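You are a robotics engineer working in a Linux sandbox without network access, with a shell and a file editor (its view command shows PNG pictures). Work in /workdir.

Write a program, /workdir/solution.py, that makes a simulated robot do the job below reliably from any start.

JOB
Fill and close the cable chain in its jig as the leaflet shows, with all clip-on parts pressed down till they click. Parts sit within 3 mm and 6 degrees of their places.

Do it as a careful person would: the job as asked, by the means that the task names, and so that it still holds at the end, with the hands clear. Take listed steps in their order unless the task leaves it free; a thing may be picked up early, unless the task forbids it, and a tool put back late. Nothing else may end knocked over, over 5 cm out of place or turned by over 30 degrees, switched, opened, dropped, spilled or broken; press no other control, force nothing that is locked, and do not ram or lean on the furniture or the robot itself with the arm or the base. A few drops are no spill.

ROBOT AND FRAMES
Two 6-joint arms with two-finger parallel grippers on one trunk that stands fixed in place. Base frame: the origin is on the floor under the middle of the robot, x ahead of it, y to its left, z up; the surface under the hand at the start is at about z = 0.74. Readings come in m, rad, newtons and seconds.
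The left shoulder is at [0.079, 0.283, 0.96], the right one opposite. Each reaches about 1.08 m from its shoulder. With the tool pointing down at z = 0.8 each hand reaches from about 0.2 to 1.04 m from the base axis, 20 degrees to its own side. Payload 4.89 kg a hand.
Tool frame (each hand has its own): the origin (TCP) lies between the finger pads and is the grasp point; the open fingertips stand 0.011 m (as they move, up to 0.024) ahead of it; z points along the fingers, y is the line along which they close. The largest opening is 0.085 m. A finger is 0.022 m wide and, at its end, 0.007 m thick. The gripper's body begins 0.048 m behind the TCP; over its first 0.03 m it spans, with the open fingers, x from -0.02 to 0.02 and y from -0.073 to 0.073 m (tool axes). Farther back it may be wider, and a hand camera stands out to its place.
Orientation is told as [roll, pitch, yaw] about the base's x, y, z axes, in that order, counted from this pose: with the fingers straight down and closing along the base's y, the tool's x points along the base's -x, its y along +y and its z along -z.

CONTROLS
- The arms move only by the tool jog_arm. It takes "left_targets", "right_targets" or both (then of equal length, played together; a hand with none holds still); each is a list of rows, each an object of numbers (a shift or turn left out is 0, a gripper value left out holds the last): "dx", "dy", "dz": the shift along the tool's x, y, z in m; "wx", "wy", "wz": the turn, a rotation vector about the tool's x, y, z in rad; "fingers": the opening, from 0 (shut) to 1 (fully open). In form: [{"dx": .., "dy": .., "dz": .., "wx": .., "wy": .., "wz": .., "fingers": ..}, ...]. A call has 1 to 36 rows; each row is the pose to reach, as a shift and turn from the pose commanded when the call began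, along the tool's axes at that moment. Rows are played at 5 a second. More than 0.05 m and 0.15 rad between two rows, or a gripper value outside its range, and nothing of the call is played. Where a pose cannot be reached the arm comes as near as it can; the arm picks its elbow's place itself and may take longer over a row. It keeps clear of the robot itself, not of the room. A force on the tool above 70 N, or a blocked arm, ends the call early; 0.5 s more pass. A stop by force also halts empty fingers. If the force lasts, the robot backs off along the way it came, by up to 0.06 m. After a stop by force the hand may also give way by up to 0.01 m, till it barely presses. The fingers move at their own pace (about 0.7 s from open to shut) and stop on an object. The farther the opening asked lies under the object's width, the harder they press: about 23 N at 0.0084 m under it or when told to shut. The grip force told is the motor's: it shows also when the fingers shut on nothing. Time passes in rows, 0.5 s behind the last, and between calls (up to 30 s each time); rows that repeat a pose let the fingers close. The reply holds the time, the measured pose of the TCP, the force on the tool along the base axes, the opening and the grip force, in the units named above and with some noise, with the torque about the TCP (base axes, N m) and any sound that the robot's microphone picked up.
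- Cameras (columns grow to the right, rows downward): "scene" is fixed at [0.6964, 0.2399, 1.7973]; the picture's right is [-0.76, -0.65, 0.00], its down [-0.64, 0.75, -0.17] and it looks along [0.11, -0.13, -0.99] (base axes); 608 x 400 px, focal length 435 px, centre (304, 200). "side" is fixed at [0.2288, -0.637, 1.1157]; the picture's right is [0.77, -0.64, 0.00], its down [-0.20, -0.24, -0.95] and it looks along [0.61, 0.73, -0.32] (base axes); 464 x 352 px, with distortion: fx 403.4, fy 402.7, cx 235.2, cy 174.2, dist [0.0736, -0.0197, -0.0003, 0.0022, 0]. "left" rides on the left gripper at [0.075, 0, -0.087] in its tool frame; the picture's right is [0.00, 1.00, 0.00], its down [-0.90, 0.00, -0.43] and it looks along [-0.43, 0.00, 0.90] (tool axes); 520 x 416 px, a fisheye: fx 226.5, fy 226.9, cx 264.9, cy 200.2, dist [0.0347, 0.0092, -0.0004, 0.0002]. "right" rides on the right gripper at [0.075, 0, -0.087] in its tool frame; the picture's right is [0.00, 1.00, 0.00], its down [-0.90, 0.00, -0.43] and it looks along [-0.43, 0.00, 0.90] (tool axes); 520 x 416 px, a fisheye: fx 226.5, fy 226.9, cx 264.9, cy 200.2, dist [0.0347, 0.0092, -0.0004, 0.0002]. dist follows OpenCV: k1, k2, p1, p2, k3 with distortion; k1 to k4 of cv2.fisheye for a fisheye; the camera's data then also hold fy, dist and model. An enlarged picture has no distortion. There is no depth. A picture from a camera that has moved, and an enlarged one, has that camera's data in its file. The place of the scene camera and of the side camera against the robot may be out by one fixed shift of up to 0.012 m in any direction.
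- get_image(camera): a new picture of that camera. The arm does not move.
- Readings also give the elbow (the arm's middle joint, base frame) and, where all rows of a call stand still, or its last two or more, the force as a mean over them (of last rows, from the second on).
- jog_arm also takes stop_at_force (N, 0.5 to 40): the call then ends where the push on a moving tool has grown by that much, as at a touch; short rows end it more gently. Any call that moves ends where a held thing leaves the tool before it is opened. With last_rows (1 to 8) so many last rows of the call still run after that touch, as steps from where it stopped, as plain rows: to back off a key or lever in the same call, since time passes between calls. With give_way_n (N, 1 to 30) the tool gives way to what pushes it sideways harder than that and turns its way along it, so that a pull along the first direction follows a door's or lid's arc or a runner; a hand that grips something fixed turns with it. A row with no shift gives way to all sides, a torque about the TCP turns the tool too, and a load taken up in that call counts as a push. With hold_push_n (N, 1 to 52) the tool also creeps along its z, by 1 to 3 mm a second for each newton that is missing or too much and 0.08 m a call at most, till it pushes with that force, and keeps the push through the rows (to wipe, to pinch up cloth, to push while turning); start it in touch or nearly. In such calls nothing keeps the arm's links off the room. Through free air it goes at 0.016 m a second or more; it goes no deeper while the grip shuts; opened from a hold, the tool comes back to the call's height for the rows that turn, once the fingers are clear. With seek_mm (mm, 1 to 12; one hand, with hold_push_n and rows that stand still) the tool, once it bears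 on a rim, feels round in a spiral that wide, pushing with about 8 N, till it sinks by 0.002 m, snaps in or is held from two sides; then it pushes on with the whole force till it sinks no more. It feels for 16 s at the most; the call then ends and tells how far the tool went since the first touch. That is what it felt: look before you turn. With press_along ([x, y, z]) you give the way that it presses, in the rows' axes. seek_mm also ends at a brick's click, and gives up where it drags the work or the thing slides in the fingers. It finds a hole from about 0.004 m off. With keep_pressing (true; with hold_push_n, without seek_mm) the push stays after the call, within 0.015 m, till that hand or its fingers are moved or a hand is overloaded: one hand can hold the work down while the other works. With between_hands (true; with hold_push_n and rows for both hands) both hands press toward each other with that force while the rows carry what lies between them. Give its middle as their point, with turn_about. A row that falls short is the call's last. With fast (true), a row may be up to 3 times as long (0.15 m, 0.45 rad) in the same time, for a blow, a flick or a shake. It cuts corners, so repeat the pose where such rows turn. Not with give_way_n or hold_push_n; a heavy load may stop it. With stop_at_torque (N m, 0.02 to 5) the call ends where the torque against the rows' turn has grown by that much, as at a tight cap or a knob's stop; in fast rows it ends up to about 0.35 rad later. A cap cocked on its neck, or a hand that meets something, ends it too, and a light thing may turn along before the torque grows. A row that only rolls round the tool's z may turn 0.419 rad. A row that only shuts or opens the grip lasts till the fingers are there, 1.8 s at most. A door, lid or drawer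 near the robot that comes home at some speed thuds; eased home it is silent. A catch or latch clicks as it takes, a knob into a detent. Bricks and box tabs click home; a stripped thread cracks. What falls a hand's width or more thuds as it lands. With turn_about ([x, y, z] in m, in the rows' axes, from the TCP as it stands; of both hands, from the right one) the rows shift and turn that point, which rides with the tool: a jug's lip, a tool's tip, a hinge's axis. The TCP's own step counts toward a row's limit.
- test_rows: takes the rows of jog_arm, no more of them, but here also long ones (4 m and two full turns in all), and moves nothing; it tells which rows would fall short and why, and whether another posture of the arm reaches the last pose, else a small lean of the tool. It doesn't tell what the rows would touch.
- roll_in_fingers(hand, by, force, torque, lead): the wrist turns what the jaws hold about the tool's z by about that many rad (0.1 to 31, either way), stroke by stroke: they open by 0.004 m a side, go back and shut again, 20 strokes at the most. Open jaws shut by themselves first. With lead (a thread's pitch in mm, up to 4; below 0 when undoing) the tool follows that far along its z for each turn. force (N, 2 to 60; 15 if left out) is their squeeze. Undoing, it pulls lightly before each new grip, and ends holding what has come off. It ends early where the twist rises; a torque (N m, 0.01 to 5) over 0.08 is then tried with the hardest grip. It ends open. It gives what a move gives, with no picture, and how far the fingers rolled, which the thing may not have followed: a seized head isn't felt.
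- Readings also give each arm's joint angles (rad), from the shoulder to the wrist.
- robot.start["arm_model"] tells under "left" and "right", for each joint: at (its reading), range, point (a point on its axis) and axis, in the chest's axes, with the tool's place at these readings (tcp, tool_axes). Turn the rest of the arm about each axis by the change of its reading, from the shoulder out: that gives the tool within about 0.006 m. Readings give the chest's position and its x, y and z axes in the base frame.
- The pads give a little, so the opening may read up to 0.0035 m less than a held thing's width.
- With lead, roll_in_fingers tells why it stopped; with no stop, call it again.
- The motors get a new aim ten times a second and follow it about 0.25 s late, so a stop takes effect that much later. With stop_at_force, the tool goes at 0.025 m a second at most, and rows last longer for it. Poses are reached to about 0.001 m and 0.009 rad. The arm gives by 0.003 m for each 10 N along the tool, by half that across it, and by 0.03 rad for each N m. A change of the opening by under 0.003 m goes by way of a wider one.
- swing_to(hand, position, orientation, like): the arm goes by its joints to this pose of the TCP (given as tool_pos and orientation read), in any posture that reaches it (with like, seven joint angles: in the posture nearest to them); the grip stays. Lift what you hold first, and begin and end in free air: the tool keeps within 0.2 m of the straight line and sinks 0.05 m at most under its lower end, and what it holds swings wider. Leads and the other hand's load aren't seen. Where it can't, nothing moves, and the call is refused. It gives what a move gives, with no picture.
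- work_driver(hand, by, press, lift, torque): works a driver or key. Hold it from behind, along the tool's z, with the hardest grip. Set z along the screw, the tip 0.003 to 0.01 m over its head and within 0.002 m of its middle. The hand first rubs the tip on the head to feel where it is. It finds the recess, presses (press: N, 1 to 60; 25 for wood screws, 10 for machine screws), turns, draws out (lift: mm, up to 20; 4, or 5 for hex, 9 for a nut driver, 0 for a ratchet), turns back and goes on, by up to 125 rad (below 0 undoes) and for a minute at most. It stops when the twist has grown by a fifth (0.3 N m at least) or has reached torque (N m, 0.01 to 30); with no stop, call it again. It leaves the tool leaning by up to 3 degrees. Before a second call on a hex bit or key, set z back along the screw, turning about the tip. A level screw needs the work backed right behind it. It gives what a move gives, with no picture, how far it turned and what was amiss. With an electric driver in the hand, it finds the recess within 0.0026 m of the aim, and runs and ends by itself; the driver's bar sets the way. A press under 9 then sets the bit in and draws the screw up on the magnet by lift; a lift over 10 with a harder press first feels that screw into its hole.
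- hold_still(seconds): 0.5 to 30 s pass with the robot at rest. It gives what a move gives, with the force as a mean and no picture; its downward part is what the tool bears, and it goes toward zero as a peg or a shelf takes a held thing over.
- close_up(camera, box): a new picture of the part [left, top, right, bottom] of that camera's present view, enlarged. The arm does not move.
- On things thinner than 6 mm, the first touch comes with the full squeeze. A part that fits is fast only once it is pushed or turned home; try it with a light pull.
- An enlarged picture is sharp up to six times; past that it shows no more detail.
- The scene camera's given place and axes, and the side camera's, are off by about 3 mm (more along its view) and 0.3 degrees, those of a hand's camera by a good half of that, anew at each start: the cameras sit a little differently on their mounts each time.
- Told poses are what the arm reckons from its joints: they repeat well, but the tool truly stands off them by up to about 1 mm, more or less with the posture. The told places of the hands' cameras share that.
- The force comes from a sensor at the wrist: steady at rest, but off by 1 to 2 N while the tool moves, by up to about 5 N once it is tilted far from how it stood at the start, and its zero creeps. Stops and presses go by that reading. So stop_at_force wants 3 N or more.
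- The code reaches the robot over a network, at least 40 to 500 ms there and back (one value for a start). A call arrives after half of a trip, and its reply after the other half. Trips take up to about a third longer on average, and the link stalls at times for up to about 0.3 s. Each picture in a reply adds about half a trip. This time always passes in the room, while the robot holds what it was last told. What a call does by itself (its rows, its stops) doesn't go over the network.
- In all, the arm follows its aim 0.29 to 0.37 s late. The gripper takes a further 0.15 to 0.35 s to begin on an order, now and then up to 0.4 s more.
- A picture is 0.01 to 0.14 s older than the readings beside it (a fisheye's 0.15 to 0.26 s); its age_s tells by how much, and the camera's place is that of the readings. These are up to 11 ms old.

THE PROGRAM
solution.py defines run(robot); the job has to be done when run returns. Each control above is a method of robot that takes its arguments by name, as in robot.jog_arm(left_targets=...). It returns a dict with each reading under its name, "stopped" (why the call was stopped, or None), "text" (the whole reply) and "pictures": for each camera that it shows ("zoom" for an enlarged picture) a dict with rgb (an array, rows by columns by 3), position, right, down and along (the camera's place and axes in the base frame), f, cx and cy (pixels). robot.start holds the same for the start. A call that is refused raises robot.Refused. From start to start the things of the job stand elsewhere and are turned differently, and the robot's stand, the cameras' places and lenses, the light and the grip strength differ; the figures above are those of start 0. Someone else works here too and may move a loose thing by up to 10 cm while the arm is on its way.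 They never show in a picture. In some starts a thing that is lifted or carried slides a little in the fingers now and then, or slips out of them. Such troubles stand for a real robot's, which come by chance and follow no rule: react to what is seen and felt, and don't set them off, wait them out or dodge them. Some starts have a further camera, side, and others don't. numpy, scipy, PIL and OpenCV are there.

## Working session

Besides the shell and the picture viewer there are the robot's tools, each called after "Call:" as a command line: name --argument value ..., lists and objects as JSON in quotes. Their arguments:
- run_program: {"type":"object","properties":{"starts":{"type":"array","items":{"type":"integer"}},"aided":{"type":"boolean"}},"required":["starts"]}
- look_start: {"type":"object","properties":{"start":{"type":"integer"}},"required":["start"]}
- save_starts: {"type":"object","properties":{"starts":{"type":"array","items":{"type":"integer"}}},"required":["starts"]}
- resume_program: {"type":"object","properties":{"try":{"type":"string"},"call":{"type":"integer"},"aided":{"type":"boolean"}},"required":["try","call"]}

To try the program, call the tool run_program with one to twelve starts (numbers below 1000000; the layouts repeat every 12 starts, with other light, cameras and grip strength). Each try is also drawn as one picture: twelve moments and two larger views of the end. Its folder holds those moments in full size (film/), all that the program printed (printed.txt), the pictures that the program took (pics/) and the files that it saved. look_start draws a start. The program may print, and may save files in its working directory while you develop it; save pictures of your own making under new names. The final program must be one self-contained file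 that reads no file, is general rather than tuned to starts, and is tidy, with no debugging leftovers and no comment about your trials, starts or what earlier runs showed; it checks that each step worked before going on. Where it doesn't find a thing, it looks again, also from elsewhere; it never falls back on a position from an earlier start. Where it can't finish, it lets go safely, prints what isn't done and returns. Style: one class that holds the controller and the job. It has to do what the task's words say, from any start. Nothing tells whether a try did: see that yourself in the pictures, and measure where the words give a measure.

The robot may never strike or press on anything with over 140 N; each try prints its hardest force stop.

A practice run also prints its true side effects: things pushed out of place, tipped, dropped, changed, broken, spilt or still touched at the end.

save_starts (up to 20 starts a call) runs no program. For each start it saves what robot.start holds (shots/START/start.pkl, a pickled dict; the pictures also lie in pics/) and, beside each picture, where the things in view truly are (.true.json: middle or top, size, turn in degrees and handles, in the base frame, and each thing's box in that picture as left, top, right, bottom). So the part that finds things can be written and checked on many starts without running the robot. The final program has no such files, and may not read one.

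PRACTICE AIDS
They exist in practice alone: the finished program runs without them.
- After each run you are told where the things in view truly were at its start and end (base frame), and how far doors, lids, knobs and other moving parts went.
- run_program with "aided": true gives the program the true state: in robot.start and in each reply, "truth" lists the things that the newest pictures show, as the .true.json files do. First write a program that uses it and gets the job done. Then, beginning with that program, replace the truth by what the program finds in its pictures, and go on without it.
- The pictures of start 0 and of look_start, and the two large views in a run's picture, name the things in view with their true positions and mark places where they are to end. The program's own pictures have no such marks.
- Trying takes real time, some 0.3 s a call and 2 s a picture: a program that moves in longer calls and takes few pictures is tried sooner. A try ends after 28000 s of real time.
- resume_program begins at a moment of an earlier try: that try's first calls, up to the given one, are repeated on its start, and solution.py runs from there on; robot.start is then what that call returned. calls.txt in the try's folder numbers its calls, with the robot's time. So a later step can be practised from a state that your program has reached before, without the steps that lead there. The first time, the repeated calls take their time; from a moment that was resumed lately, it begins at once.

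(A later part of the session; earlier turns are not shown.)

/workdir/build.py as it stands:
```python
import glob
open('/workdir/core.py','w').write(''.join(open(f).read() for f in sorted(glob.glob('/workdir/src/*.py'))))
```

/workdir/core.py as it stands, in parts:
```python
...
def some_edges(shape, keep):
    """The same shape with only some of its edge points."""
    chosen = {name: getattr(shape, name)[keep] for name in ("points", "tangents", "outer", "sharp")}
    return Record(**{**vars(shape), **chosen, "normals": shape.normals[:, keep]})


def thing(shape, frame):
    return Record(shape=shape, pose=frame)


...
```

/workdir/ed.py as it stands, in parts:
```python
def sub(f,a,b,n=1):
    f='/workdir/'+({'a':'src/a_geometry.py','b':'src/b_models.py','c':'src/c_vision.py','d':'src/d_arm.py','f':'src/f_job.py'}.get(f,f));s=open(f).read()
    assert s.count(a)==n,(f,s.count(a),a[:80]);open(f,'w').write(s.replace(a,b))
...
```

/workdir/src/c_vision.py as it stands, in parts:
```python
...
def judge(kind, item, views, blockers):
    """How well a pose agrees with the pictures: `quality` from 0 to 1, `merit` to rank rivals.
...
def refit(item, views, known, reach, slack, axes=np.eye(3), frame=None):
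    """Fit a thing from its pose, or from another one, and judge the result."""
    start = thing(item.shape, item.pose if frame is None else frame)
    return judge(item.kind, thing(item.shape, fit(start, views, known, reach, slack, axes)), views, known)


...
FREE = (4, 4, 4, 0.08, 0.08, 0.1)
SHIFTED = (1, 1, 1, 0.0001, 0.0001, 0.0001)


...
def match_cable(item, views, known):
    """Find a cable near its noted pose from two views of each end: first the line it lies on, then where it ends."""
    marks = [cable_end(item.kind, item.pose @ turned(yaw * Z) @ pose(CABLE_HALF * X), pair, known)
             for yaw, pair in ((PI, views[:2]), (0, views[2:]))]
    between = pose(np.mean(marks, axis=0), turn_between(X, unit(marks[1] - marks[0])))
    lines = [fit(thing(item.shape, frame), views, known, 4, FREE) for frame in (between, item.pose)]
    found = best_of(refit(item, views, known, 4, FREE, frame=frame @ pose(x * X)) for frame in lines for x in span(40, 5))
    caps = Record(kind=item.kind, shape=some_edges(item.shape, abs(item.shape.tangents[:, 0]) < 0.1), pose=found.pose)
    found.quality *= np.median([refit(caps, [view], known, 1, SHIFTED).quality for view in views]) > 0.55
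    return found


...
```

```bash
cd /workdir && sed -n 361,710p src/f_job.py
```

```text
        part, axes = hold.part, tool[:3, :3]
        views = [own_view, self.go_and_look(middle(part), min(part.shape.radius + 45, 120), [own_view], part)]
        prepared = prepare(views, part.kind, grain(part.shape), middle(part), known)
        shifts = grid([0] if part.kind in CABLE_RADIUS else span(15, 0.7), [0], span(15, 0.7)) @ axes.T
        swung = [turned_about(apply(tool, 15 * Z), swing * axes[:, 1]) @ part.pose for swing in span(0.6, 0.15)]
        frames = [explore(thing(part.shape, frame), prepared, shifts, np.outer(span(0.05, 0.05), axes[:, 1]))
                  for frame in swung]
        unmoved = refit(part, views, known, 3, SLID, axes)
        slid = best_of(refit(part, views, known, 3, SLID, axes, frame) for frame in frames)
        seen = slid if slid.merit > unmoved.merit + 0.3 * part.shape.radius else unmoved
        if seen.merit > 0:
            part.pose, hold.quality = seen.pose, 0.6
            hold.grip = hold.planned = inv(seen.pose) @ tool

    def carry(self, hand, goal, in_doubt=False):
        """Bring the held part to the goal, or above it, and make sure how it lies in the fingers."""
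        self.travel(hand, goal @ self.held[hand].grip)
        view, quality = self.check_hold(hand)
        if in_doubt or quality < 0.55:
            with suppress(RuntimeError):
                self.review_hold(hand, view)
            if not np.isfinite(posture(self.shoulders[hand], goal @ self.held[hand].grip).strain):
                raise RuntimeError(f"the {self.held[hand].part.kind} has swung too far in the fingers")
            self.travel(hand, goal @ self.held[hand].grip)

    def hand_over(self, part, plan):
        giver, taker = plan.take.hand, plan.put.hand
        self.carry(giver, plan.meeting)
        self.set_fingers(taker, plan.put.width + 8)
        self.travel(taker, part.pose @ plan.put.grip @ pose(-90 * Z))
        self.creep(taker, 8, (part.pose @ plan.put.grip @ pose(-32 * Z), 5))
        views = [self.look(hand, middle(part), part.shape.radius + 20) for hand in HANDS]
        part.pose = refit(part, views, [], 4, FREE).pose
        self.held[giver].grip = inv(part.pose) @ self.tool(giver)
        tool = part.pose @ plan.put.grip
        try:
            if not self.creep(taker, 6, (tool @ pose(-28 * Z), 1.5), (tool, 3)):
                raise RuntimeError(f"the second hand did not get at the {part.kind}")
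            self.close_on(part, plan.put)
            self.release(giver, plan.take.width + 8)
        finally:
            for hand in (taker, giver):
                if not self.held[hand]:
                    self.follow(hand, line(self.tool(hand), self.tool(hand) @ pose(-90 * Z), 8))
        self.park(giver)

    def set_down(self, part, way):
        hand = way.hand
        self.carry(hand, way.pose)
        tool = way.pose @ self.held[hand].grip
        self.creep(hand, 3.5, (raised(tool, 40), 5), (raised(tool, 5), 5), (raised(tool, -3), 0.8))
        self.release(hand, self.opening(hand) + 10)
        self.withdraw(hand)

    def chain_below(self, part, view):
        """The chain's pose as a view past the held part shows it."""
        if part.kind == "chain":
            return self.chain.pose
        seen = refit(self.chain, [view], [part, *self.others(self.chain)], 3, LOCAL)
        if seen.quality < 0.3:
            raise RuntimeError("the chain is no longer where it was")
        return seen.pose

    def insert(self, part, way, seat):
        """Lower a held part into its seat and press it home; where it meets a rim, try a little aside."""
        hand, hold = way.hand, self.held[way.hand]
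        goal = self.chain.pose @ seat
        for attempt, aside in enumerate(SEEK):
            if not any(aside):
                self.carry(hand, goal, in_doubt=attempt > 0)
                bodies = [thing(part.shape, goal), thing(hand_shape(way.opening), goal @ hold.grip)]
                hover = clear_height(bodies, self.others(), 0.8) + 8
                self.creep(hand, 5, (raised(goal, hover + 12) @ hold.grip, 5), (raised(goal, hover + 2) @ hold.grip, 2))
            for _ in range(3):
                view, _ = self.check_hold(hand)
                goal = self.chain_below(part, view) @ pose((*aside, 0)) @ seat
                error = apply(goal, part.shape.corners) - apply(part.pose, part.shape.corners)
                if length(error[:, :2]).max() < 1.5:
                    break
                self.creep(hand, 5, (raised(goal, hover) @ hold.grip, 1.5))
            tool = goal @ hold.grip
            if part.kind in CABLE_RADIUS:
                free = clear_height([thing(hand_shape(way.opening), tool)], self.others(), 1.0)
                self.creep(hand, 4, (raised(tool, hover - 3), 1), (raised(tool, free), 2))
                if part.pose[2, 3] < goal[2, 3] + free + 3:
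                    return
            else:
                self.creep(hand, 5, (raised(tool, hover - 3), 1), (raised(tool, -8), 1.3))
                if not self.clicked and self.tool(hand)[2, 3] < tool[2, 3] + 3.5:
                    self.creep(hand, 12, (raised(self.tool(hand), -12), 1))
                if self.clicked or -5 < self.tool(hand)[2, 3] - tool[2, 3] < 2:
                    return
            self.creep(hand, 20, (raised(tool, hover + 2), 4))
        raise RuntimeError(f"the {part.kind} does not go into its seat")

    def poke(self, part, tools, direction, depth, force, drag=None):
        """With shut fingers in the easiest of those poses, push that deep in the direction, up to the force."""
        obstacles, best = self.obstacles(part), Record(cost=np.inf)
        for hand in HANDS:
            for tool, strain in zip(tools, posture(self.shoulders[hand], np.array(tools)).strain):
                strain += length(tool[:3, 3] - self.tool(hand)[:3, 3]) / 600
                if strain < best.cost:
                    room = min(gap(thing(hand_shape(0), pose(-5 * direction) @ tool), [part, *obstacles], 4),
                               gap(thing(hand_shape(0), tool), obstacles, 4))
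                    if room > 1 and strain - 0.3 * room + 1.2 < best.cost:
                        best = Record(cost=strain - 0.3 * room + 1.2, hand=hand, tool=tool)
        if best.cost == np.inf:
            raise RuntimeError(f"no fingertip gets at the {part.kind}")
        before = pose(-5 * direction) @ best.tool
        self.travel(best.hand, before)
        self.set_fingers(best.hand, 0)
        if self.creep(best.hand, 5, (before, 5)):
            self.creep(best.hand, force, (pose(depth * direction) @ best.tool, 1))
            if drag is not None:
                touch = self.tool(best.hand)
                self.follow(best.hand, [touch] * 6 + line(touch, pose(drag) @ touch, 1.5), hold_push_n=force)
            self.creep(best.hand, 25, (pose(-3 * direction) @ self.tool(best.hand), 2))
        self.withdraw(best.hand)

    def press_home(self, part):
        point, tip = apply(part.pose, PRESS_POINTS[part.kind]), tip_lead(0)
        tools = [pose(point) @ turned(turn_of(self.chain.pose)) @ turned(yaw * Z) @ FINGERS_DOWN @ turned(lean * Y)
                 @ pose((11 * np.sign(lean), 0, -tip)) for yaw in np.arange(12) * PI / 6 for lean in span(0.75, 0.15)]
        self.presses += 1
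        self.poke(part, tools, -Z, 18, 8 * self.presses)

    def push_along(self, cable, seat):
        """Push the end of a cable that sticks out till the cable lies evenly in the chain."""
        off = (inv(self.chain.pose) @ cable.pose)[:3, 3]
        way = np.sign(off[0])
        point = (way * (CABLE_HALF + 11) + off[0], off[1], seat[2, 3] - 2)
        tools = [self.chain.pose @ pose(point, lean * X) @ turned(yaw * Z) @ FINGERS_DOWN @ pose(-tip_lead(0) * Z)
                 for yaw in (0, PI) for lean in span(0.6, 0.1)]
        self.poke(cable, tools, -way * self.chain.pose[:3, 0], abs(off[0]), 6)

    def nudge(self, part):
        """Drag a part that no grip gets at with a fingertip, to where it has more room."""
        obstacles = self.obstacles(part)

        def room(move):
            low, high = (gap(thing(part.shape, pose(move + lift * Z) @ part.pose), obstacles, 30) for lift in (1, 15))
            return high + 10 * min(low, 0)

        moves = [apply(turned(yaw * Z), reach * X) for yaw in np.arange(24) * PI / 12 for reach in (8, 16)]
        tools = [pose(middle(part) + shift, yaw * Z) @ FINGERS_DOWN @ pose(-tip_lead(0) * Z)
                 for shift in grid(span(6, 6), span(6, 6), [0]) for yaw in np.arange(8) * PI / 4]
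        tools = [raised(tool, clear_height([thing(hand_shape(0), tool)], [part], 0.01)) for tool in tools]
        self.poke(part, tools, -Z, 5, 4, max(moves, key=room))

    def check_chain(self):
        """Put the chain back between the jig's stops if it has been pulled out."""
        stray, plate = Record(kind="chain", shape=self.chain.shape, pose=self.chain.pose), [self.plate]
        views = self.two_views(middle(stray), 190)
        home = refit(stray, views, self.others(self.chain), 3, LOCAL)
        if home.quality > 0.5:
            return
        rough = same_way(stray, match(stray, views, plate, middle(stray), 90, False).pose)
        found = best_of(refit(stray, views, plate, 6, FREE, frame=rough @ pose(lift * Z, lean * X))
                        for lift in (0, 4, 8) for lean in span(0.1, 0.1))
        if found.quality > home.quality + 0.2:
            hand, stray.pose = HANDS[int(middle(found)[1] < 0)], found.pose
            way = Record(hand=hand, pose=found.pose, grip=CHAIN_GRIP, tool=found.pose @ CHAIN_GRIP, width=8.5,
                         opening=20, depth=12, give=3)
            try:
                self.take(stray, way)
                self.insert(stray, way, pose())
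            finally:
                self.creep(hand, 4, (self.chain.pose @ CHAIN_GRIP if self.held[hand] else self.tool(hand), 2))
                self.release(hand, way.opening)
            self.withdraw(hand)
        elif home.quality < 0.3:
            raise RuntimeError("the chain has left its jig")

    def let_go(self):
        """Put whatever is still held on a free spot of the table."""
        for hand, hold in self.held.items():
            if hold and self.creep(hand, 15, (raised(self.tool(hand), 45), 5)):
                frames = self.on_free_spot(hold.part, [levelled(hold.part.kind, hold.part)], span(3, 0.3))
                strains = posture(self.shoulders[hand], np.array(frames) @ hold.grip).strain
                frame = frames[np.argmin(strains + abs(span(3, 0.3)))]
                self.set_down(hold.part, Record(hand=hand, pose=frame))
            elif hold:
                self.release(hand, self.opening(hand) + 4)

    # ---- planning

    def free_spot(self, part):
        """A clear place on the table in front of the jig, where both hands reach."""
        spots = apply(self.chain.pose, grid(span(400, 20), (-120, -140, -160, -180, -200), [-PLATE]))
        points = np.vstack([apply(item.pose, item.shape.points[::5]) for item in self.others(part)])
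        reach = CABLE_HALF * (part.kind in CABLE_RADIUS)
        room = np.array([length(np.maximum(abs(points - spot)[:, :2] - (0, reach), 0)).min() for spot in spots])
        return spots[np.argmax(np.minimum(room, part.shape.radius - reach + 30) - 0.06 * abs(spots[:, 1]))]

    def on_free_spot(self, part, frames, yaws):
        spot = self.free_spot(part)
        return [pose(spot, yaw * Z) @ resting(part.shape, frame) for frame in frames for yaw in yaws]

    def routes(self, part, seats):
        """Where a part may go next and how, each with its toll: to a seat, or to a spot from where that is easier."""
        spot, chain, cable = self.free_spot(part), self.chain.pose, part.kind in CABLE_RADIUS
        passing = partial(plan_handover, self.shoulders, spot, self.ceiling())
        seated = [chain @ seat for seat in seats]
        upright = self.on_free_spot(part, [chain @ SEAT_OF[part.kind]], [0] if cable else span(0.8, 0.4))
        if cable:  # the fingers fit only into the middle lane; the outer cables are let go just above theirs
            above = [raised(frame, lift) for frame in seated for lift in (39, 46)]
            return {"lay": (0, plan_carry, [chain @ seat for seat in seats if not seat[1, 3]]),
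                    "seat": (3, plan_carry, above), "stand": (12, plan_carry, upright)}
        lying = [chain @ turned(side) for side in sides(part.kind)[2:] if part.pose[2, 2] < -0.7]
        return {"seat": (0, plan_carry, seated), "pass to seat": (5, passing, seated),
                "stand": (5, plan_carry, upright), "pass": (7, passing, upright),
                "tip over": (9, plan_carry, self.on_free_spot(part, lying, np.arange(4) * PI / 2)),
                "fetch": (15, plan_carry, self.on_free_spot(part, [part.pose], span(1.2, 0.6)))}

    def choose(self, part, seats):
        """The cheapest next move for a part, or None. A route that it has gone before counts as dearer."""
        best, routes = Record(cost=np.inf), self.routes(part, seats)
        for name, (toll, planner, frames) in routes.items():
            toll += 2 * part.routes.count(name)
            if frames and toll < best.cost:
                place = partial(site, self.shoulders, part.kind, rough_grips(part) if name == "fetch" else grips(part.kind))
                to_seat = name in ("lay", "seat", "pass to seat")
                plan = planner(place([part.pose], self.obstacles(part), TAKE_PLAYS, part.misses),
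                               place(frames, self.others(part), PUT_PLAYS if to_seat else TAKE_PLAYS))
                if plan and plan.cost + toll < best.cost:
                    best = Record(**{**vars(plan), "cost": plan.cost + toll, "route": name, "to_seat": to_seat})
        return best if best.cost < np.inf else None

    def pick_up(self, part, plan):
        part.routes.append(plan.route)
        self.clicked, self.presses = False, 0
        part.misses.append(plan.take.tool)
        self.take(part, plan.take)
        part.misses.clear()
        if plan.meeting is not None:
            self.hand_over(part, plan)

    def clear_away(self, part):
        self.locate(part)
        plan = self.choose(part, [])
        if not plan:
            return self.nudge(part)
        self.pick_up(part, plan)
        self.set_down(part, plan.put)

    # ---- the job

    def misfit(self, part, seat):
        """How far a part lies off a seat: the shift of its middle along the chain's axes, and the angle."""
        frame = inv(self.chain.pose) @ part.pose
        angle = min(length(turn_of(inv(seat) @ variant)) for variant in variants(part.kind, frame))
        return apply(frame, part.shape.middle) - apply(seat, part.shape.middle), angle

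    def measure(self, part, views):
        """Note where a part that is in the chain lies against it. Tells whether the views show both well."""
        chain = refit(self.chain, views, self.others(self.chain), 3, LOCAL)
        seen = refit(part, views, self.others(part), 2.5, FREE if len(views) > 1 else SEATED)
        if min(chain.quality, seen.quality) < 0.45:
            return False
        part.pose = self.chain.pose @ inv(chain.pose) @ seen.pose
        return True

    def nearest_seat(self, part, seats):
        return int(np.argmin([length(self.misfit(part, seat)[0]) for seat in seats]))

    def is_home(self, part, seat):
        """Whether a part is in its seat and has clicked. A comb has no catch: it only has to be pressed down."""
        shift, angle = self.misfit(part, seat)
        return length(shift) < 2.2 and angle < 0.08 and (self.presses > 0 if part.kind == "comb" else self.clicked)

    def advance(self, part, seats):
        """Look at a part and do the next thing that it needs. Tells whether it is home."""
        self.locate(part)
        if min(length(self.misfit(part, seat)[0][1:]) for seat in seats) < 10:
            self.measure(part, self.views)
        seat = seats[self.nearest_seat(part, seats)]
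        shift, angle = self.misfit(part, seat)
        if part.kind in CABLE_RADIUS:
            if length(shift[1:]) < (4 if seat[1, 3] else 2.6) and angle < 0.07:
                return abs(shift[0]) < 1.3 or self.push_along(part, seat)
        elif (self.clicked and length(shift) < 10) or self.is_home(part, seat):
            return True
        elif length(shift[:2]) < 2.5 and shift[2] < 8 and angle < 0.2 and self.presses < 3:
            return self.press_home(part)
        plan = self.choose(part, seats)
        if not plan:
            return self.nudge(part)
        if plan.to_seat:
            seat = inv(self.chain.pose) @ plan.put.pose
            seat[2, 3] = seats[0][2, 3]
        for other in self.others(part):
            if other.loose and gap(other, [thing(part.shape, self.chain.pose @ seat)], 12) < (3 if plan.to_seat else 12):
                return self.clear_away(other)
        self.pick_up(part, plan)
        if not plan.to_seat:
            return self.set_down(part, plan.put)
        hand = plan.put.hand
        self.insert(part, plan.put, seat)
        self.release(hand, plan.put.opening)
        self.withdraw(hand)
        part.pose, self.presses = self.chain.pose @ seat, 1
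        return (part.kind not in CABLE_RADIUS and self.measure(part, [self.look(hand, middle(part), 100)])
                and self.is_home(part, seat))

    def fit_one(self, kind, seats):
        """Bring one part of that kind home, and return the number of the seat it took."""
        parts = [item for item in self.things if item.kind == kind and item.loose]
        part = max(parts, key=lambda item: (len(item.routes), -1 if item.pose is None else abs(middle(item)[1])))
        self.clicked, self.presses, troubled = False, 0, False
        for _ in range(14):
            try:
                self.let_go()
                if troubled:
                    troubled = self.check_chain()
                if self.advance(part, seats):
                    number, part.loose = self.nearest_seat(part, seats), False
                    part.pose = part.pose if kind in CABLE_RADIUS else self.chain.pose @ seats[number]
                    return number
            except Exception as trouble:
                print(f"Trying again: {trouble}.")
                troubled = True
        raise RuntimeError(f"the {kind} could not be fitted")

    def run(self):
        steps = [list(step) for step in STEPS]
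        try:
            self.find_chain()
            self.survey([item for item in self.things if item.pose is None])
            for step in steps:
                while step:
                    kind = step[0][0]
                    del step[self.fit_one(kind, [seat for other, seat in step if other == kind])]
            print("The chain is filled and closed.")
        except Exception as trouble:
            print(f"Stopped: {trouble}. Not fitted: {', '.join(kind for step in steps for kind, _ in step)}.")
        for finish in (self.let_go, *(partial(self.park, hand) for hand in HANDS)):
            with suppress(Exception):
                finish()


def run(robot):
    ChainFitter(robot).run()
```

```bash
cd /workdir && cat ed.py && cat t_cab2.py && cat harness.py && cat solution.py
```

```text
def sub(f,a,b,n=1):
    f='/workdir/'+({'a':'src/a_geometry.py','b':'src/b_models.py','c':'src/c_vision.py','d':'src/d_arm.py','f':'src/f_job.py'}.get(f,f));s=open(f).read()
    assert s.count(a)==n,(f,s.count(a),a[:80]);open(f,'w').write(s.replace(a,b))
def cut(f,a,z,b):
    """replace from the start of a up to (not including) z"""
    f='/workdir/'+({'a':'src/a_geometry.py','b':'src/b_models.py','c':'src/c_vision.py','d':'src/d_arm.py','f':'src/f_job.py'}.get(f,f));s=open(f).read()
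    assert s.count(a)==1,(f,s.count(a),a);i=s.index(a);j=s.index(z,i+1) if z else len(s);open(f,'w').write(s[:i]+b+s[j:])
from t_match import *
L=[]
for d in sorted(glob.glob('runs/01[49]_*')+glob.glob('runs/02[1-9]_*')):
    seen=[]
    for n in sorted(int(p.split('/f')[-1][:-4]) for p in glob.glob(d+'/v/f*.pkl')):
        f=pickle.load(open(f'{d}/v/f{n}.pkl','rb'))
        if f['what']=='match' and 'centre' not in f['args']:
            p=f['args']['frame'][:3,3]
            if not any(k==f['kind'] and length(p-q)<3 for k,q in seen) and (f['kind']=='grey cable' or f['quality']<.75 or n%3==0):L.append((d,n))
            seen.append((f['kind'],p))
for d,n in L[int(sys.argv[1])::2]:
    t=time.process_time();f,r,_=redo(d,n)
    e=[length(p[:3,3]-1000*np.array(f.truth[0]['centre'])) if f.truth else -1 for p in (f.pose,r.pose)]
    print(d[6:8]+':'+d[14:],n,f.kind[:5],f'old e{e[0]:.1f} q{f.quality:.2f} new e{e[1]:.1f} q{r.quality:.2f} {time.process_time()-t:.0f}s','ok' if 0<=e[1]<2 and r.quality>.66 else 'rej' if (e[1]>10 or e[1]<0) and r.quality<.45 and f.quality<.5 else 'LOOK',flush=True)
import os; os.environ['OMP_NUM_THREADS']='1'
import sys; sys.path.insert(0,'/workdir')
from dbg import *
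import core, traceback, resource, warnings; warnings.filterwarnings('ignore','Gimbal')
cv2.setNumThreads(1)
NAMES={'strain relief comb':'comb','orange cable length':'orange cable','green cable length':'green cable','grey cable length':'grey cable','black end bracket':'black bracket','blue end bracket':'blue bracket'}
def f1(a):return '['+' '.join(f'{x:.1f}' for x in a)+']'
def sh(T):return f1(T[:3,3])+f1(Rotation.from_matrix(T[:3,:3]).as_euler('xyz',degrees=True))
LIMIT=[6];DROP={}
class Abort(BaseException):pass
class Skip(BaseException):pass
def _print(*a):
    print(*a);e=sys.exc_info()[1]
    if e and not isinstance(e,RuntimeError):print('Traceback',traceback.format_exc(limit=-2))
core.print=_print
class Counter:
    def __init__(s,r):s.r=r;s.n=0;s.start=r.start;s.Refused=r.Refused
    def __getattr__(s,k):
        def f(**kw):
            s.n+=1;return getattr(s.r,k)(**kw)
        return f
class Dev(ChainFitter):
    def __init__(s,robot,state=None):
        robot=Counter(robot);now=robot.start
        if state:
            st=pickle.load(open(state,'rb'));robot.start=pickle.load(open(os.path.dirname(state)+'/start.pkl','rb'));robot.n=st['n']
        super().__init__(robot);s.readings=now;s.nv=0;s.t0=time.time();s.depth=0;s.phase=''
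        os.makedirs('v',exist_ok=True);os.makedirs('s',exist_ok=True);pickle.dump(dict(robot.start),open('s/start.pkl','wb'))
        if state:
            s.mounts=st['mounts'];s.readings=st['readings']
            for t,d in zip(s.things,[x for x in st['things'] if x['kind']!='leaflet']):vars(t).update(d)
        m0,r0=core.match,core.refit
        def match(item,views,known,centre,reach,tumbled,*a,**k):
            s.depth+=1;t=time.process_time();r=m0(item,views,known,centre,reach,tumbled,*a,**k);s.depth-=1
            s.note('match',item,views,known,r,dict(centre=centre,reach=reach,tumbled=tumbled,frame=item.pose),f'{time.process_time()-t:.0f}s');return r
        def refit(item,views,known,reach,slack,axes=np.eye(3),frame=None):
            r=r0(item,views,known,reach,slack,axes,frame)
            if not s.depth:
                p=item.pose if frame is None else frame
                s.note('refit',item,views,known,r,dict(reach=reach,slack=slack,axes=axes,frame=p),'moved '+f1((middle(r)-apply(p,r.shape.middle))@axes)+f1(np.degrees(turn_of(r.pose@inv(p)))@axes))
            return r
        c0=core.match_cable
        def match_cable(item,views,known):
            s.depth+=1;t=time.process_time();r=c0(item,views,known);s.depth-=1
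            s.note('match',item,views,known,r,dict(frame=item.pose),f'{time.process_time()-t:.0f}s');return r
        core.match,core.refit,core.match_cable=match,refit,match_cable
    def truth(s,kind,c):
        T=[t for t in s.readings.get('truth') or [] if NAMES.get(t['name'],t['name'])==kind]
        if not T:return ''
        t=min(T,key=lambda t:length(1000*np.array(t['centre'])-c));e=c-1000*np.array(t['centre'])
        return f"ERR {f1(e)} yaw {t['yaw']} tilt {t['tilt']}" if length(e)<40 else 'ERR?'
    def note(s,what,item,views,known,r,args,extra):
        s.nn=getattr(s,'nn',0)+1
        pickle.dump(dict(what=what,kind=item.kind,views=[v.id for v in views],known=[(k.kind,k.pose) for k in known],pose=r.pose,args=args,quality=r.quality,truth=[t for t in s.readings.get("truth") or [] if NAMES.get(t["name"],t["name"])==item.kind]),open(f'v/f{s.nn}.pkl','wb'))
        print(f"      {what}#{s.nn} {item.kind} q{r.quality:.2f} m{r.merit:.0f} {sh(r.pose)} {extra}",s.truth(item.kind,middle(r)))
    def view_of(s,camera,picture):
        v=super().view_of(camera,picture);v.id=s.robot.n
        pickle.dump(dict(jpg=cv2.imencode('.jpg',picture['rgb'],[1,95,cv2.IMWRITE_JPEG_SAMPLING_FACTOR,cv2.IMWRITE_JPEG_SAMPLING_FACTOR_444])[1],camera=camera,f=picture['f'],cx=picture['cx'],cy=picture['cy'],pose=v.pose,hands=[(s.opening(h),s.tool(h)) for h in HANDS]),open(f'v/{v.id}.pkl','wb'))
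        return v
    def jog(s,hand,rows,**o):
        hold=s.held[hand]
        if DROP and hold and s.phase=='insert' and len(rows)>4 and not hasattr(hold.part,'dropped'):
            rng=np.random.default_rng(s.robot.n+int(s.tool(hand)[0,3]*100));hold.part.dropped=True
            if rng.uniform()<DROP.get(hold.part.kind.split()[-1],0):
                k=int(rng.integers(1,len(rows)));rows=[dict(x) for x in (rows+rows[-1:]*9)[:min(36,k+9)]];k=min(k,26)
                rows[k]['fingers']=min(1,(s.opening(hand)+14)/85);rows[k+3]['fingers']=0;print('   DROPPED at row',k)
        try:return super().jog(hand,rows,**o)
        finally:
            r=s.readings;ex=[x for x in r['text'].split('\n') if not x.startswith(('left_','right_','chest','t:')) and 'joints allow' not in x]
            ex=[('FORCE' if 'changed by as much' in x else x[:150]) for x in ex]
            if rows[0].get('fingers')==0 and len(rows[0])==1:print(f"      shut w{s.opening(hand):.1f} F{f1(r[hand+'_ft_force'])}")
            if ex:print(f"      c{s.robot.n} {hand} {sh(s.tool(hand)@FINGERS_DOWN)} F{f1(r[hand+'_ft_force'])} w{s.opening(hand):.1f}",o or '',*ex)
    def run(s):
        if s.chain.pose is None:return super().run()
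        s.find_chain=lambda:None;sv=s.survey
        def once(*a):s.survey=sv
        s.survey=once
        for st in STEPS:st[:]=[(k,T) for k,T in st if not any(t.kind==k and not t.loose and length(s.misfit(t,T)[0])<9 for t in s.things)]
        return super().run()
    def save(s):
        pickle.dump(dict(n=s.robot.n,mounts=s.mounts,readings={k:v for k,v in s.readings.items() if k!='pictures'},things=[{k:v for k,v in vars(t).items() if k!='shape'} for t in s.things]),open(f's/{s.robot.n}.pkl','wb'))
    def misfit(s,part,seat):
        r=super().misfit(part,seat)
        if length(r[0])<15 and getattr(s,'lm',None)!=f1(r[0]):s.lm=f1(r[0]);print('    MISFIT',part.kind,f1(r[0]),f'{np.degrees(r[1]):.1f}')
        return r
def wrap(name,ind):
    def f(s,*a,**k):
        def d(x):
            if hasattr(x,'kind'):return x.kind
            if hasattr(x,'route'):return f'{x.route} {x.cost:.1f}'
            if hasattr(x,'hold'):return f"{x.hand} cost {x.cost:.1f}+{x.hold:.1f} w{x.width}/{x.opening} tilt {np.degrees(np.arccos(min(1,-x.tool[2,2]))):.0f} tip{f1(apply(x.grip,tip_lead(x.width)*Z))}"
            return x if isinstance(x,(str,int)) else ''
        if name in('fit_one','advance'):s.save()
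        if name=='fit_one':s.tries=0
        s.phase=name
        if name=='advance':
            s.tries=getattr(s,'tries',0)+1
            if os.path.exists('/workdir/STOP') or os.path.exists('STOP'):raise Abort()
            if s.tries>LIMIT[0]:
                print('SKIP',a[0].kind);s.skips=getattr(s,'skips',0)+1;a[0].loose=False
                if s.skips>2 or a[0].kind.endswith('bracket'):raise Abort()
                raise Skip()
        print(' '*ind+name,*map(d,a),f"c{s.robot.n} t{s.readings['t']:.0f} real{time.time()-s.t0:.0f} cpu{time.process_time():.0f} MB{resource.getrusage(0).ru_maxrss>>10}" if ind<=1 else f'c{s.robot.n}')
        try:r=getattr(ChainFitter,name)(s,*a,**k)
        except Skip:
            if name!='fit_one':raise
            return 0
        if name=='find_chain':print('  chain',sh(s.chain.pose),*[sh(inv(CAMERA)@s.mounts[h]) for h in HANDS])
        if name=='insert':print('      ended at',sh(inv(a[2])@inv(s.chain.pose)@a[0].pose),'clicked',s.clicked)
        return r
    if hasattr(ChainFitter,name):setattr(Dev,name,f)
for n,i in dict(fit_one=0,find_chain=0,survey=1,advance=2,pick_up=3,take=3,insert=3,set_down=3,hand_over=3,nudge=3,check_chain=4,review_hold=3,press_home=3,push_along=3,clear_away=3).items():wrap(n,i)
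def start(robot,state=None):
    sys.stdout=open('log.txt','w',buffering=1)
    return Dev(robot,state)
def run(robot,state=None):
    try:start(robot,state).run()
    except Abort:print('ABORT')
    except Exception:print('Traceback',traceback.format_exc(limit=-2))
def resume(robot,*states,parts=1):
    P=['/workdir/runs/%03d_start%s/s/%s.pkl'%(int(a.split(':')[0]),*a.split(':')[1:]) for a in states]
    st=min(P,key=lambda p:abs(pickle.load(open(p,'rb'))['readings']['t']-robot.start['t']))
    f0=Dev.fit_one
    def fit_one(s,*a):
        s.np=getattr(s,'np',0)+1
        if s.np>parts:raise Abort()
        return f0(s,*a)
    Dev.fit_one=fit_one
    run(robot,st)
import sys,os; sys.path.insert(0,'/workdir')
import harness
n=int(os.getcwd().split('start')[-1])
if n>=36:harness.DROP.update(separator=.35,bracket=.3,comb=.3,cable=.6,crossbar=.4,marker=.5)
harness.LIMIT[0]=8
if n==28:
    f0=harness.Dev.fit_one
    def f(s,kind,seats):
        r=f0(s,kind,seats)
        if kind=='comb' and len(seats)==2:
            s.presses=4;s.press_home([t for t in s.things if t.kind=='comb' and not t.loose][0]);print('HARD PRESS',s.clicked)
        return r
    harness.Dev.fit_one=f
from harness import run
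```

```bash
cd /workdir && python - <<'E'
from ed import *
sub('c','''    caps = Record(kind=item.kind, shape=some_edges(item.shape, abs(item.shape.tangents[:, 0]) < 0.1), pose=found.pose)
    found.quality *= np.median([refit(caps, [view], known, 1, SHIFTED).quality for view in views]) > 0.55
''','''    caps = thing(some_edges(item.shape, abs(item.shape.tangents[:, 0]) < 0.1), found.pose)
    found.quality *= np.median([judge(item.kind, caps, [view], known).quality for view in views]) > 0.5
''')
sub('c','SHIFTED = (1, 1, 1, 0.0001, 0.0001, 0.0001)\n','')
E
python build.py; (timeout 560 python t_cab2.py 0 > /tmp/c0.txt 2>&1 & timeout 560 python t_cab2.py 1 > /tmp/c1.txt 2>&1; wait); cat /tmp/c0.txt /tmp/c1.txt | sort
```

```text
14:1 357 orang old e0.6 q0.93 new e0.6 q0.99 5s ok
14:1 372 green old e0.4 q0.93 new e0.3 q0.94 5s ok
14:1 375 grey  old e11.2 q0.41 new e9.4 q0.57 5s LOOK
14:1 385 grey  old e5.8 q0.00 new e7.2 q0.61 5s LOOK
14:1 390 grey  old e10.8 q0.46 new e11.4 q0.63 4s LOOK
14:1 417 grey  old e67.9 q0.00 new e60.5 q0.92 4s LOOK
14:1 439 grey  old e12.0 q0.00 new e12.8 q0.00 4s rej
14:1 448 grey  old e4.7 q0.43 new e6.3 q0.59 4s LOOK
14:1 453 grey  old e5.7 q0.00 new e5.9 q0.00 4s LOOK
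14:10 264 orang old e0.7 q0.81 new e0.6 q0.89 5s ok
14:10 279 green old e2.0 q0.93 new e2.0 q0.97 5s LOOK
14:10 285 grey  old e0.7 q0.85 new e0.7 q0.92 4s ok
14:10 292 grey  old e0.5 q0.74 new e0.6 q0.82 5s ok
14:11 264 orang old e0.7 q0.93 new e0.8 q0.99 5s ok
14:11 279 green old e0.8 q0.92 new e0.9 q0.97 5s ok
14:11 282 grey  old e1.2 q0.91 new e1.3 q0.97 4s ok
14:11 287 grey  old e0.6 q0.73 new e0.6 q0.83 5s ok
14:3 276 orang old e0.5 q0.85 new e0.5 q0.92 5s ok
14:3 279 green old e0.5 q0.95 new e0.5 q1.00 4s ok
14:3 287 grey  old e0.7 q0.90 new e0.7 q0.98 4s ok
14:3 294 grey  old e0.5 q0.83 new e0.4 q0.88 5s ok
14:4 258 orang old e1.0 q0.95 new e1.2 q0.99 4s ok
14:4 281 grey  old e1.2 q0.92 new e1.2 q0.98 4s ok
14:4 286 grey  old e0.8 q0.82 new e0.7 q0.88 5s ok
14:6 273 orang old e0.9 q0.93 new e0.9 q1.00 5s ok
14:6 293 grey  old e1.2 q0.93 new e1.2 q0.99 4s ok
14:6 298 grey  old e0.6 q0.82 new e0.6 q0.89 5s ok
14:7 279 orang old e1.6 q0.97 new e1.6 q0.98 4s ok
14:7 299 grey  old e1.0 q0.95 new e1.0 q1.00 4s ok
14:7 306 grey  old e1.5 q0.88 new e1.0 q0.94 5s ok
19:12 348 green old e5.1 q0.76 new e2.1 q0.88 4s LOOK
19:12 361 grey  old e0.3 q0.87 new e0.3 q0.98 4s ok
19:12 368 grey  old e1.3 q0.73 new e1.3 q0.86 5s ok
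19:13 288 green old e1.2 q0.96 new e1.2 q0.99 4s ok
19:13 296 grey  old e0.8 q0.93 new e0.7 q0.99 4s ok
19:13 301 grey  old e1.0 q0.74 new e1.0 q0.82 5s ok
19:14 313 grey  old e1.3 q0.27 new e2.5 q0.84 4s LOOK
19:14 320 grey  old e253.8 q0.00 new e263.4 q0.00 4s rej
19:14 337 grey  old e253.9 q0.00 new e264.3 q0.81 4s LOOK
19:14 343 grey  old e267.3 q0.00 new e264.4 q0.86 4s LOOK
19:14 347 grey  old e270.8 q0.00 new e267.6 q0.00 4s rej
19:14 356 grey  old e271.6 q0.00 new e270.5 q0.00 4s rej
19:14 371 grey  old e275.9 q0.00 new e263.1 q0.00 4s rej
19:14 410 grey  old e247.1 q0.00 new e262.8 q0.00 4s rej
19:17 306 orang old e1.5 q0.90 new e1.5 q0.95 4s ok
19:17 323 grey  old e0.9 q0.93 new e0.9 q0.99 4s ok
19:17 327 grey  old e1.2 q0.94 new e1.3 q0.98 4s ok
19:17 334 grey  old e1.1 q0.66 new e1.1 q0.77 5s ok
19:20 309 orang old e0.5 q0.96 new e0.5 q0.97 5s ok
19:20 312 green old e1.6 q0.97 new e1.5 q1.00 4s ok
19:20 320 grey  old e1.8 q0.90 new e1.7 q0.99 4s ok
19:20 327 grey  old e1.1 q0.75 new e1.1 q0.81 5s ok
19:21 273 orang old e1.4 q0.86 new e1.3 q0.92 4s ok
19:21 294 green old e0.9 q0.95 new e1.0 q0.97 4s ok
19:21 300 grey  old e1.1 q0.91 new e1.0 q0.98 4s ok
19:21 305 grey  old e1.6 q0.88 new e1.6 q0.92 5s ok
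21:28 273 orang old e1.1 q0.92 new e1.1 q0.95 4s ok
21:28 276 green old e3.0 q0.85 new e3.0 q0.88 4s LOOK
21:28 284 grey  old e0.3 q0.92 new e0.4 q0.99 4s ok
21:28 294 grey  old e0.6 q0.62 new e1.5 q0.75 5s ok
21:30 288 green old e1.2 q0.92 new e1.2 q0.96 5s ok
21:30 291 grey  old e1.4 q0.71 new e1.4 q0.85 4s ok
21:30 296 grey  old e2.6 q0.69 new e2.2 q0.80 5s LOOK
21:31 315 orang old e0.8 q0.80 new e0.8 q0.86 4s ok
21:31 318 green old e1.0 q0.92 new e1.0 q0.99 4s ok
21:31 326 grey  old e0.8 q0.90 new e0.7 q0.99 4s ok
21:31 331 grey  old e1.1 q0.70 new e1.0 q0.75 5s ok
21:34 318 orang old e0.9 q0.89 new e0.9 q0.97 4s ok
21:34 338 grey  old e0.9 q0.91 new e0.9 q0.99 4s ok
21:34 343 grey  old e0.9 q0.82 new e1.3 q0.83 5s ok
21:38 314 orang old e46.7 q0.00 new e36.3 q0.00 4s rej
21:38 333 green old e1.5 q0.84 new e1.3 q0.91 5s ok
21:38 336 grey  old e1.1 q0.72 new e1.1 q0.87 4s ok
21:38 339 grey  old e246.2 q0.00 new e261.2 q0.00 5s rej
21:38 341 grey  old e36.8 q0.00 new e41.5 q0.00 4s rej
21:38 343 grey  old e65.9 q0.00 new e60.6 q0.00 4s rej
21:38 345 grey  old e66.2 q0.00 new e2.0 q0.90 4s ok
21:38 351 grey  old e55.4 q0.00 new e61.1 q0.00 4s rej
21:38 357 grey  old e19.1 q0.00 new e33.3 q0.00 4s rej
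21:38 361 grey  old e67.2 q0.00 new e70.1 q0.00 3s rej
21:38 385 grey  old e63.6 q0.00 new e69.8 q0.69 3s LOOK
21:41 351 orang old e0.7 q0.84 new e0.5 q0.91 4s ok
21:41 354 green old e1.0 q0.95 new e1.0 q1.00 4s ok
21:41 357 green old e90.5 q0.00 new e84.4 q0.00 5s rej
21:41 359 green old e1.3 q0.00 new e0.9 q0.97 4s ok
21:41 413 grey  old e0.8 q0.95 new e0.8 q0.99 4s ok
21:41 421 grey  old e174.7 q0.00 new e191.1 q0.53 4s LOOK
21:41 423 grey  old e1.1 q0.91 new e1.1 q0.98 4s ok
21:41 428 grey  old e9.2 q0.46 new e9.1 q0.69 4s LOOK
21:41 442 grey  old e2.8 q0.00 new e0.8 q0.95 4s ok
21:41 447 grey  old e45.1 q0.00 new e56.3 q0.00 4s rej
21:41 452 grey  old e90.2 q0.00 new e81.7 q0.00 4s rej
21:41 469 grey  old e9.6 q0.44 new e1.2 q0.95 4s ok
21:41 474 grey  old e88.7 q0.00 new e80.1 q0.59 5s LOOK
21:41 481 grey  old e47.5 q0.00 new e25.4 q0.62 4s LOOK
21:41 494 grey  old e9.9 q0.47 new e1.1 q0.95 5s ok
21:41 516 grey  old e56.5 q0.00 new e56.5 q0.56 4s LOOK
```

```bash
cd /workdir && cat t_match.py && cat dbg.py | head -80
```

```text
# re-run saved matches with the present code: t_match.py RUN:START n n ... | all
from look import *
import core_old
def load(d,n):
    f=lf(d,n);ch=[k for k in f.known if k.kind=='chain']
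    for k in f.known:k.loose=not(k.kind in FIXTURES or any(kk==k.kind and length(middle(k)-apply(ch[0].pose@T,k.shape.middle))<(6 if 'cable' in kk else .1) for kk,T in sum(STEPS,[])))
    return f
def redo(d,n,mod=core):
    f=load(d,n);a=f.args;it=Record(kind=f.kind,shape=SHAPES[f.kind],pose=a['frame'])
    r=mod.match_widely(it,f.views,f.known,a['centre']) if a.get('reach')==105 else mod.match(it,f.views,f.known,a['centre'],a['reach'],a['tumbled']) if 'centre' in a else mod.match_cable(it,f.views,f.known)
    def err(p):
        e=[apply(p,it.shape.middle)-1000*np.array(t['centre']) for t in f.truth];return f1(min(e,key=length)) if e and min(map(length,e))<40 else '?'
    return f,r,f"{d[5:]} #{n} {f.kind} old q{f.quality:.2f} {sh(f.pose)} {err(f.pose)} | new q{r.quality:.2f} m{r.merit:.0f} {sh(r.pose)} {err(r.pose)} bur {core.buried(r,f.known):.2f}"
if __name__=='__main__':
    for n in sys.argv[1:]:
        if ':' in n:d=rd(n)
        else:print(redo(d,n)[2].replace('-0.0','0').replace('0.0 ','0 '))
import sys; sys.path.insert(0,'/workdir')
from core import *
import lib, json, pickle, time
from mont import mont
np.set_printoptions(precision=2,suppress=True,linewidth=170)
def overlay(v,items,blockers=(),s=2,g=0.7,crop=None):
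    im=cv2.resize((255*(np.clip(v.rgb,0,255)/255)**g).astype(np.uint8),None,fx=s,fy=s,interpolation=cv2.INTER_CUBIC)
    allp=[]
    for it in items:
        e=seen_edges(v,it,[b for b in blockers if b is not it]);allp.append(e.pixels)
        for p,o in zip((e.pixels+0.5)*s-0.5,e.outline):
            cv2.circle(im,tuple(int(x) for x in np.round(p*8)),6,(255,0,0) if o else (0,255,255),-1,cv2.LINE_AA,3)
    if crop:
        p=(allp[0]+.5)*s
        if len(p)==0:p=np.array([[0,0],im.shape[1::-1]])
        c=(p.min(0)+p.max(0))/2;r=np.ptp(p,axis=0).max()*0.6+10
        im=cv2.resize(cv2.getRectSubPix(im,(int(2*r),int(2*r)),tuple(map(float,c))),(crop,crop),interpolation=cv2.INTER_AREA if 2*r>crop else cv2.INTER_CUBIC)
    return im
def show(T):
    return f"{T[:3,3].round(1)} {Rotation.from_matrix(T[:3,:3]).as_euler('xyz',degrees=True).round(1)}"
def lview(path,E=np.eye(4)):
    c=lib.load(path);return make_view(None,c,camera_pose(c)@E,[])
def tool(c,h):
    T=pose(1000*np.array(c[h+'_pose'][0]));T[:3,:3]=lib.rpy2R(c[h+'_pose'][1]);return T
```

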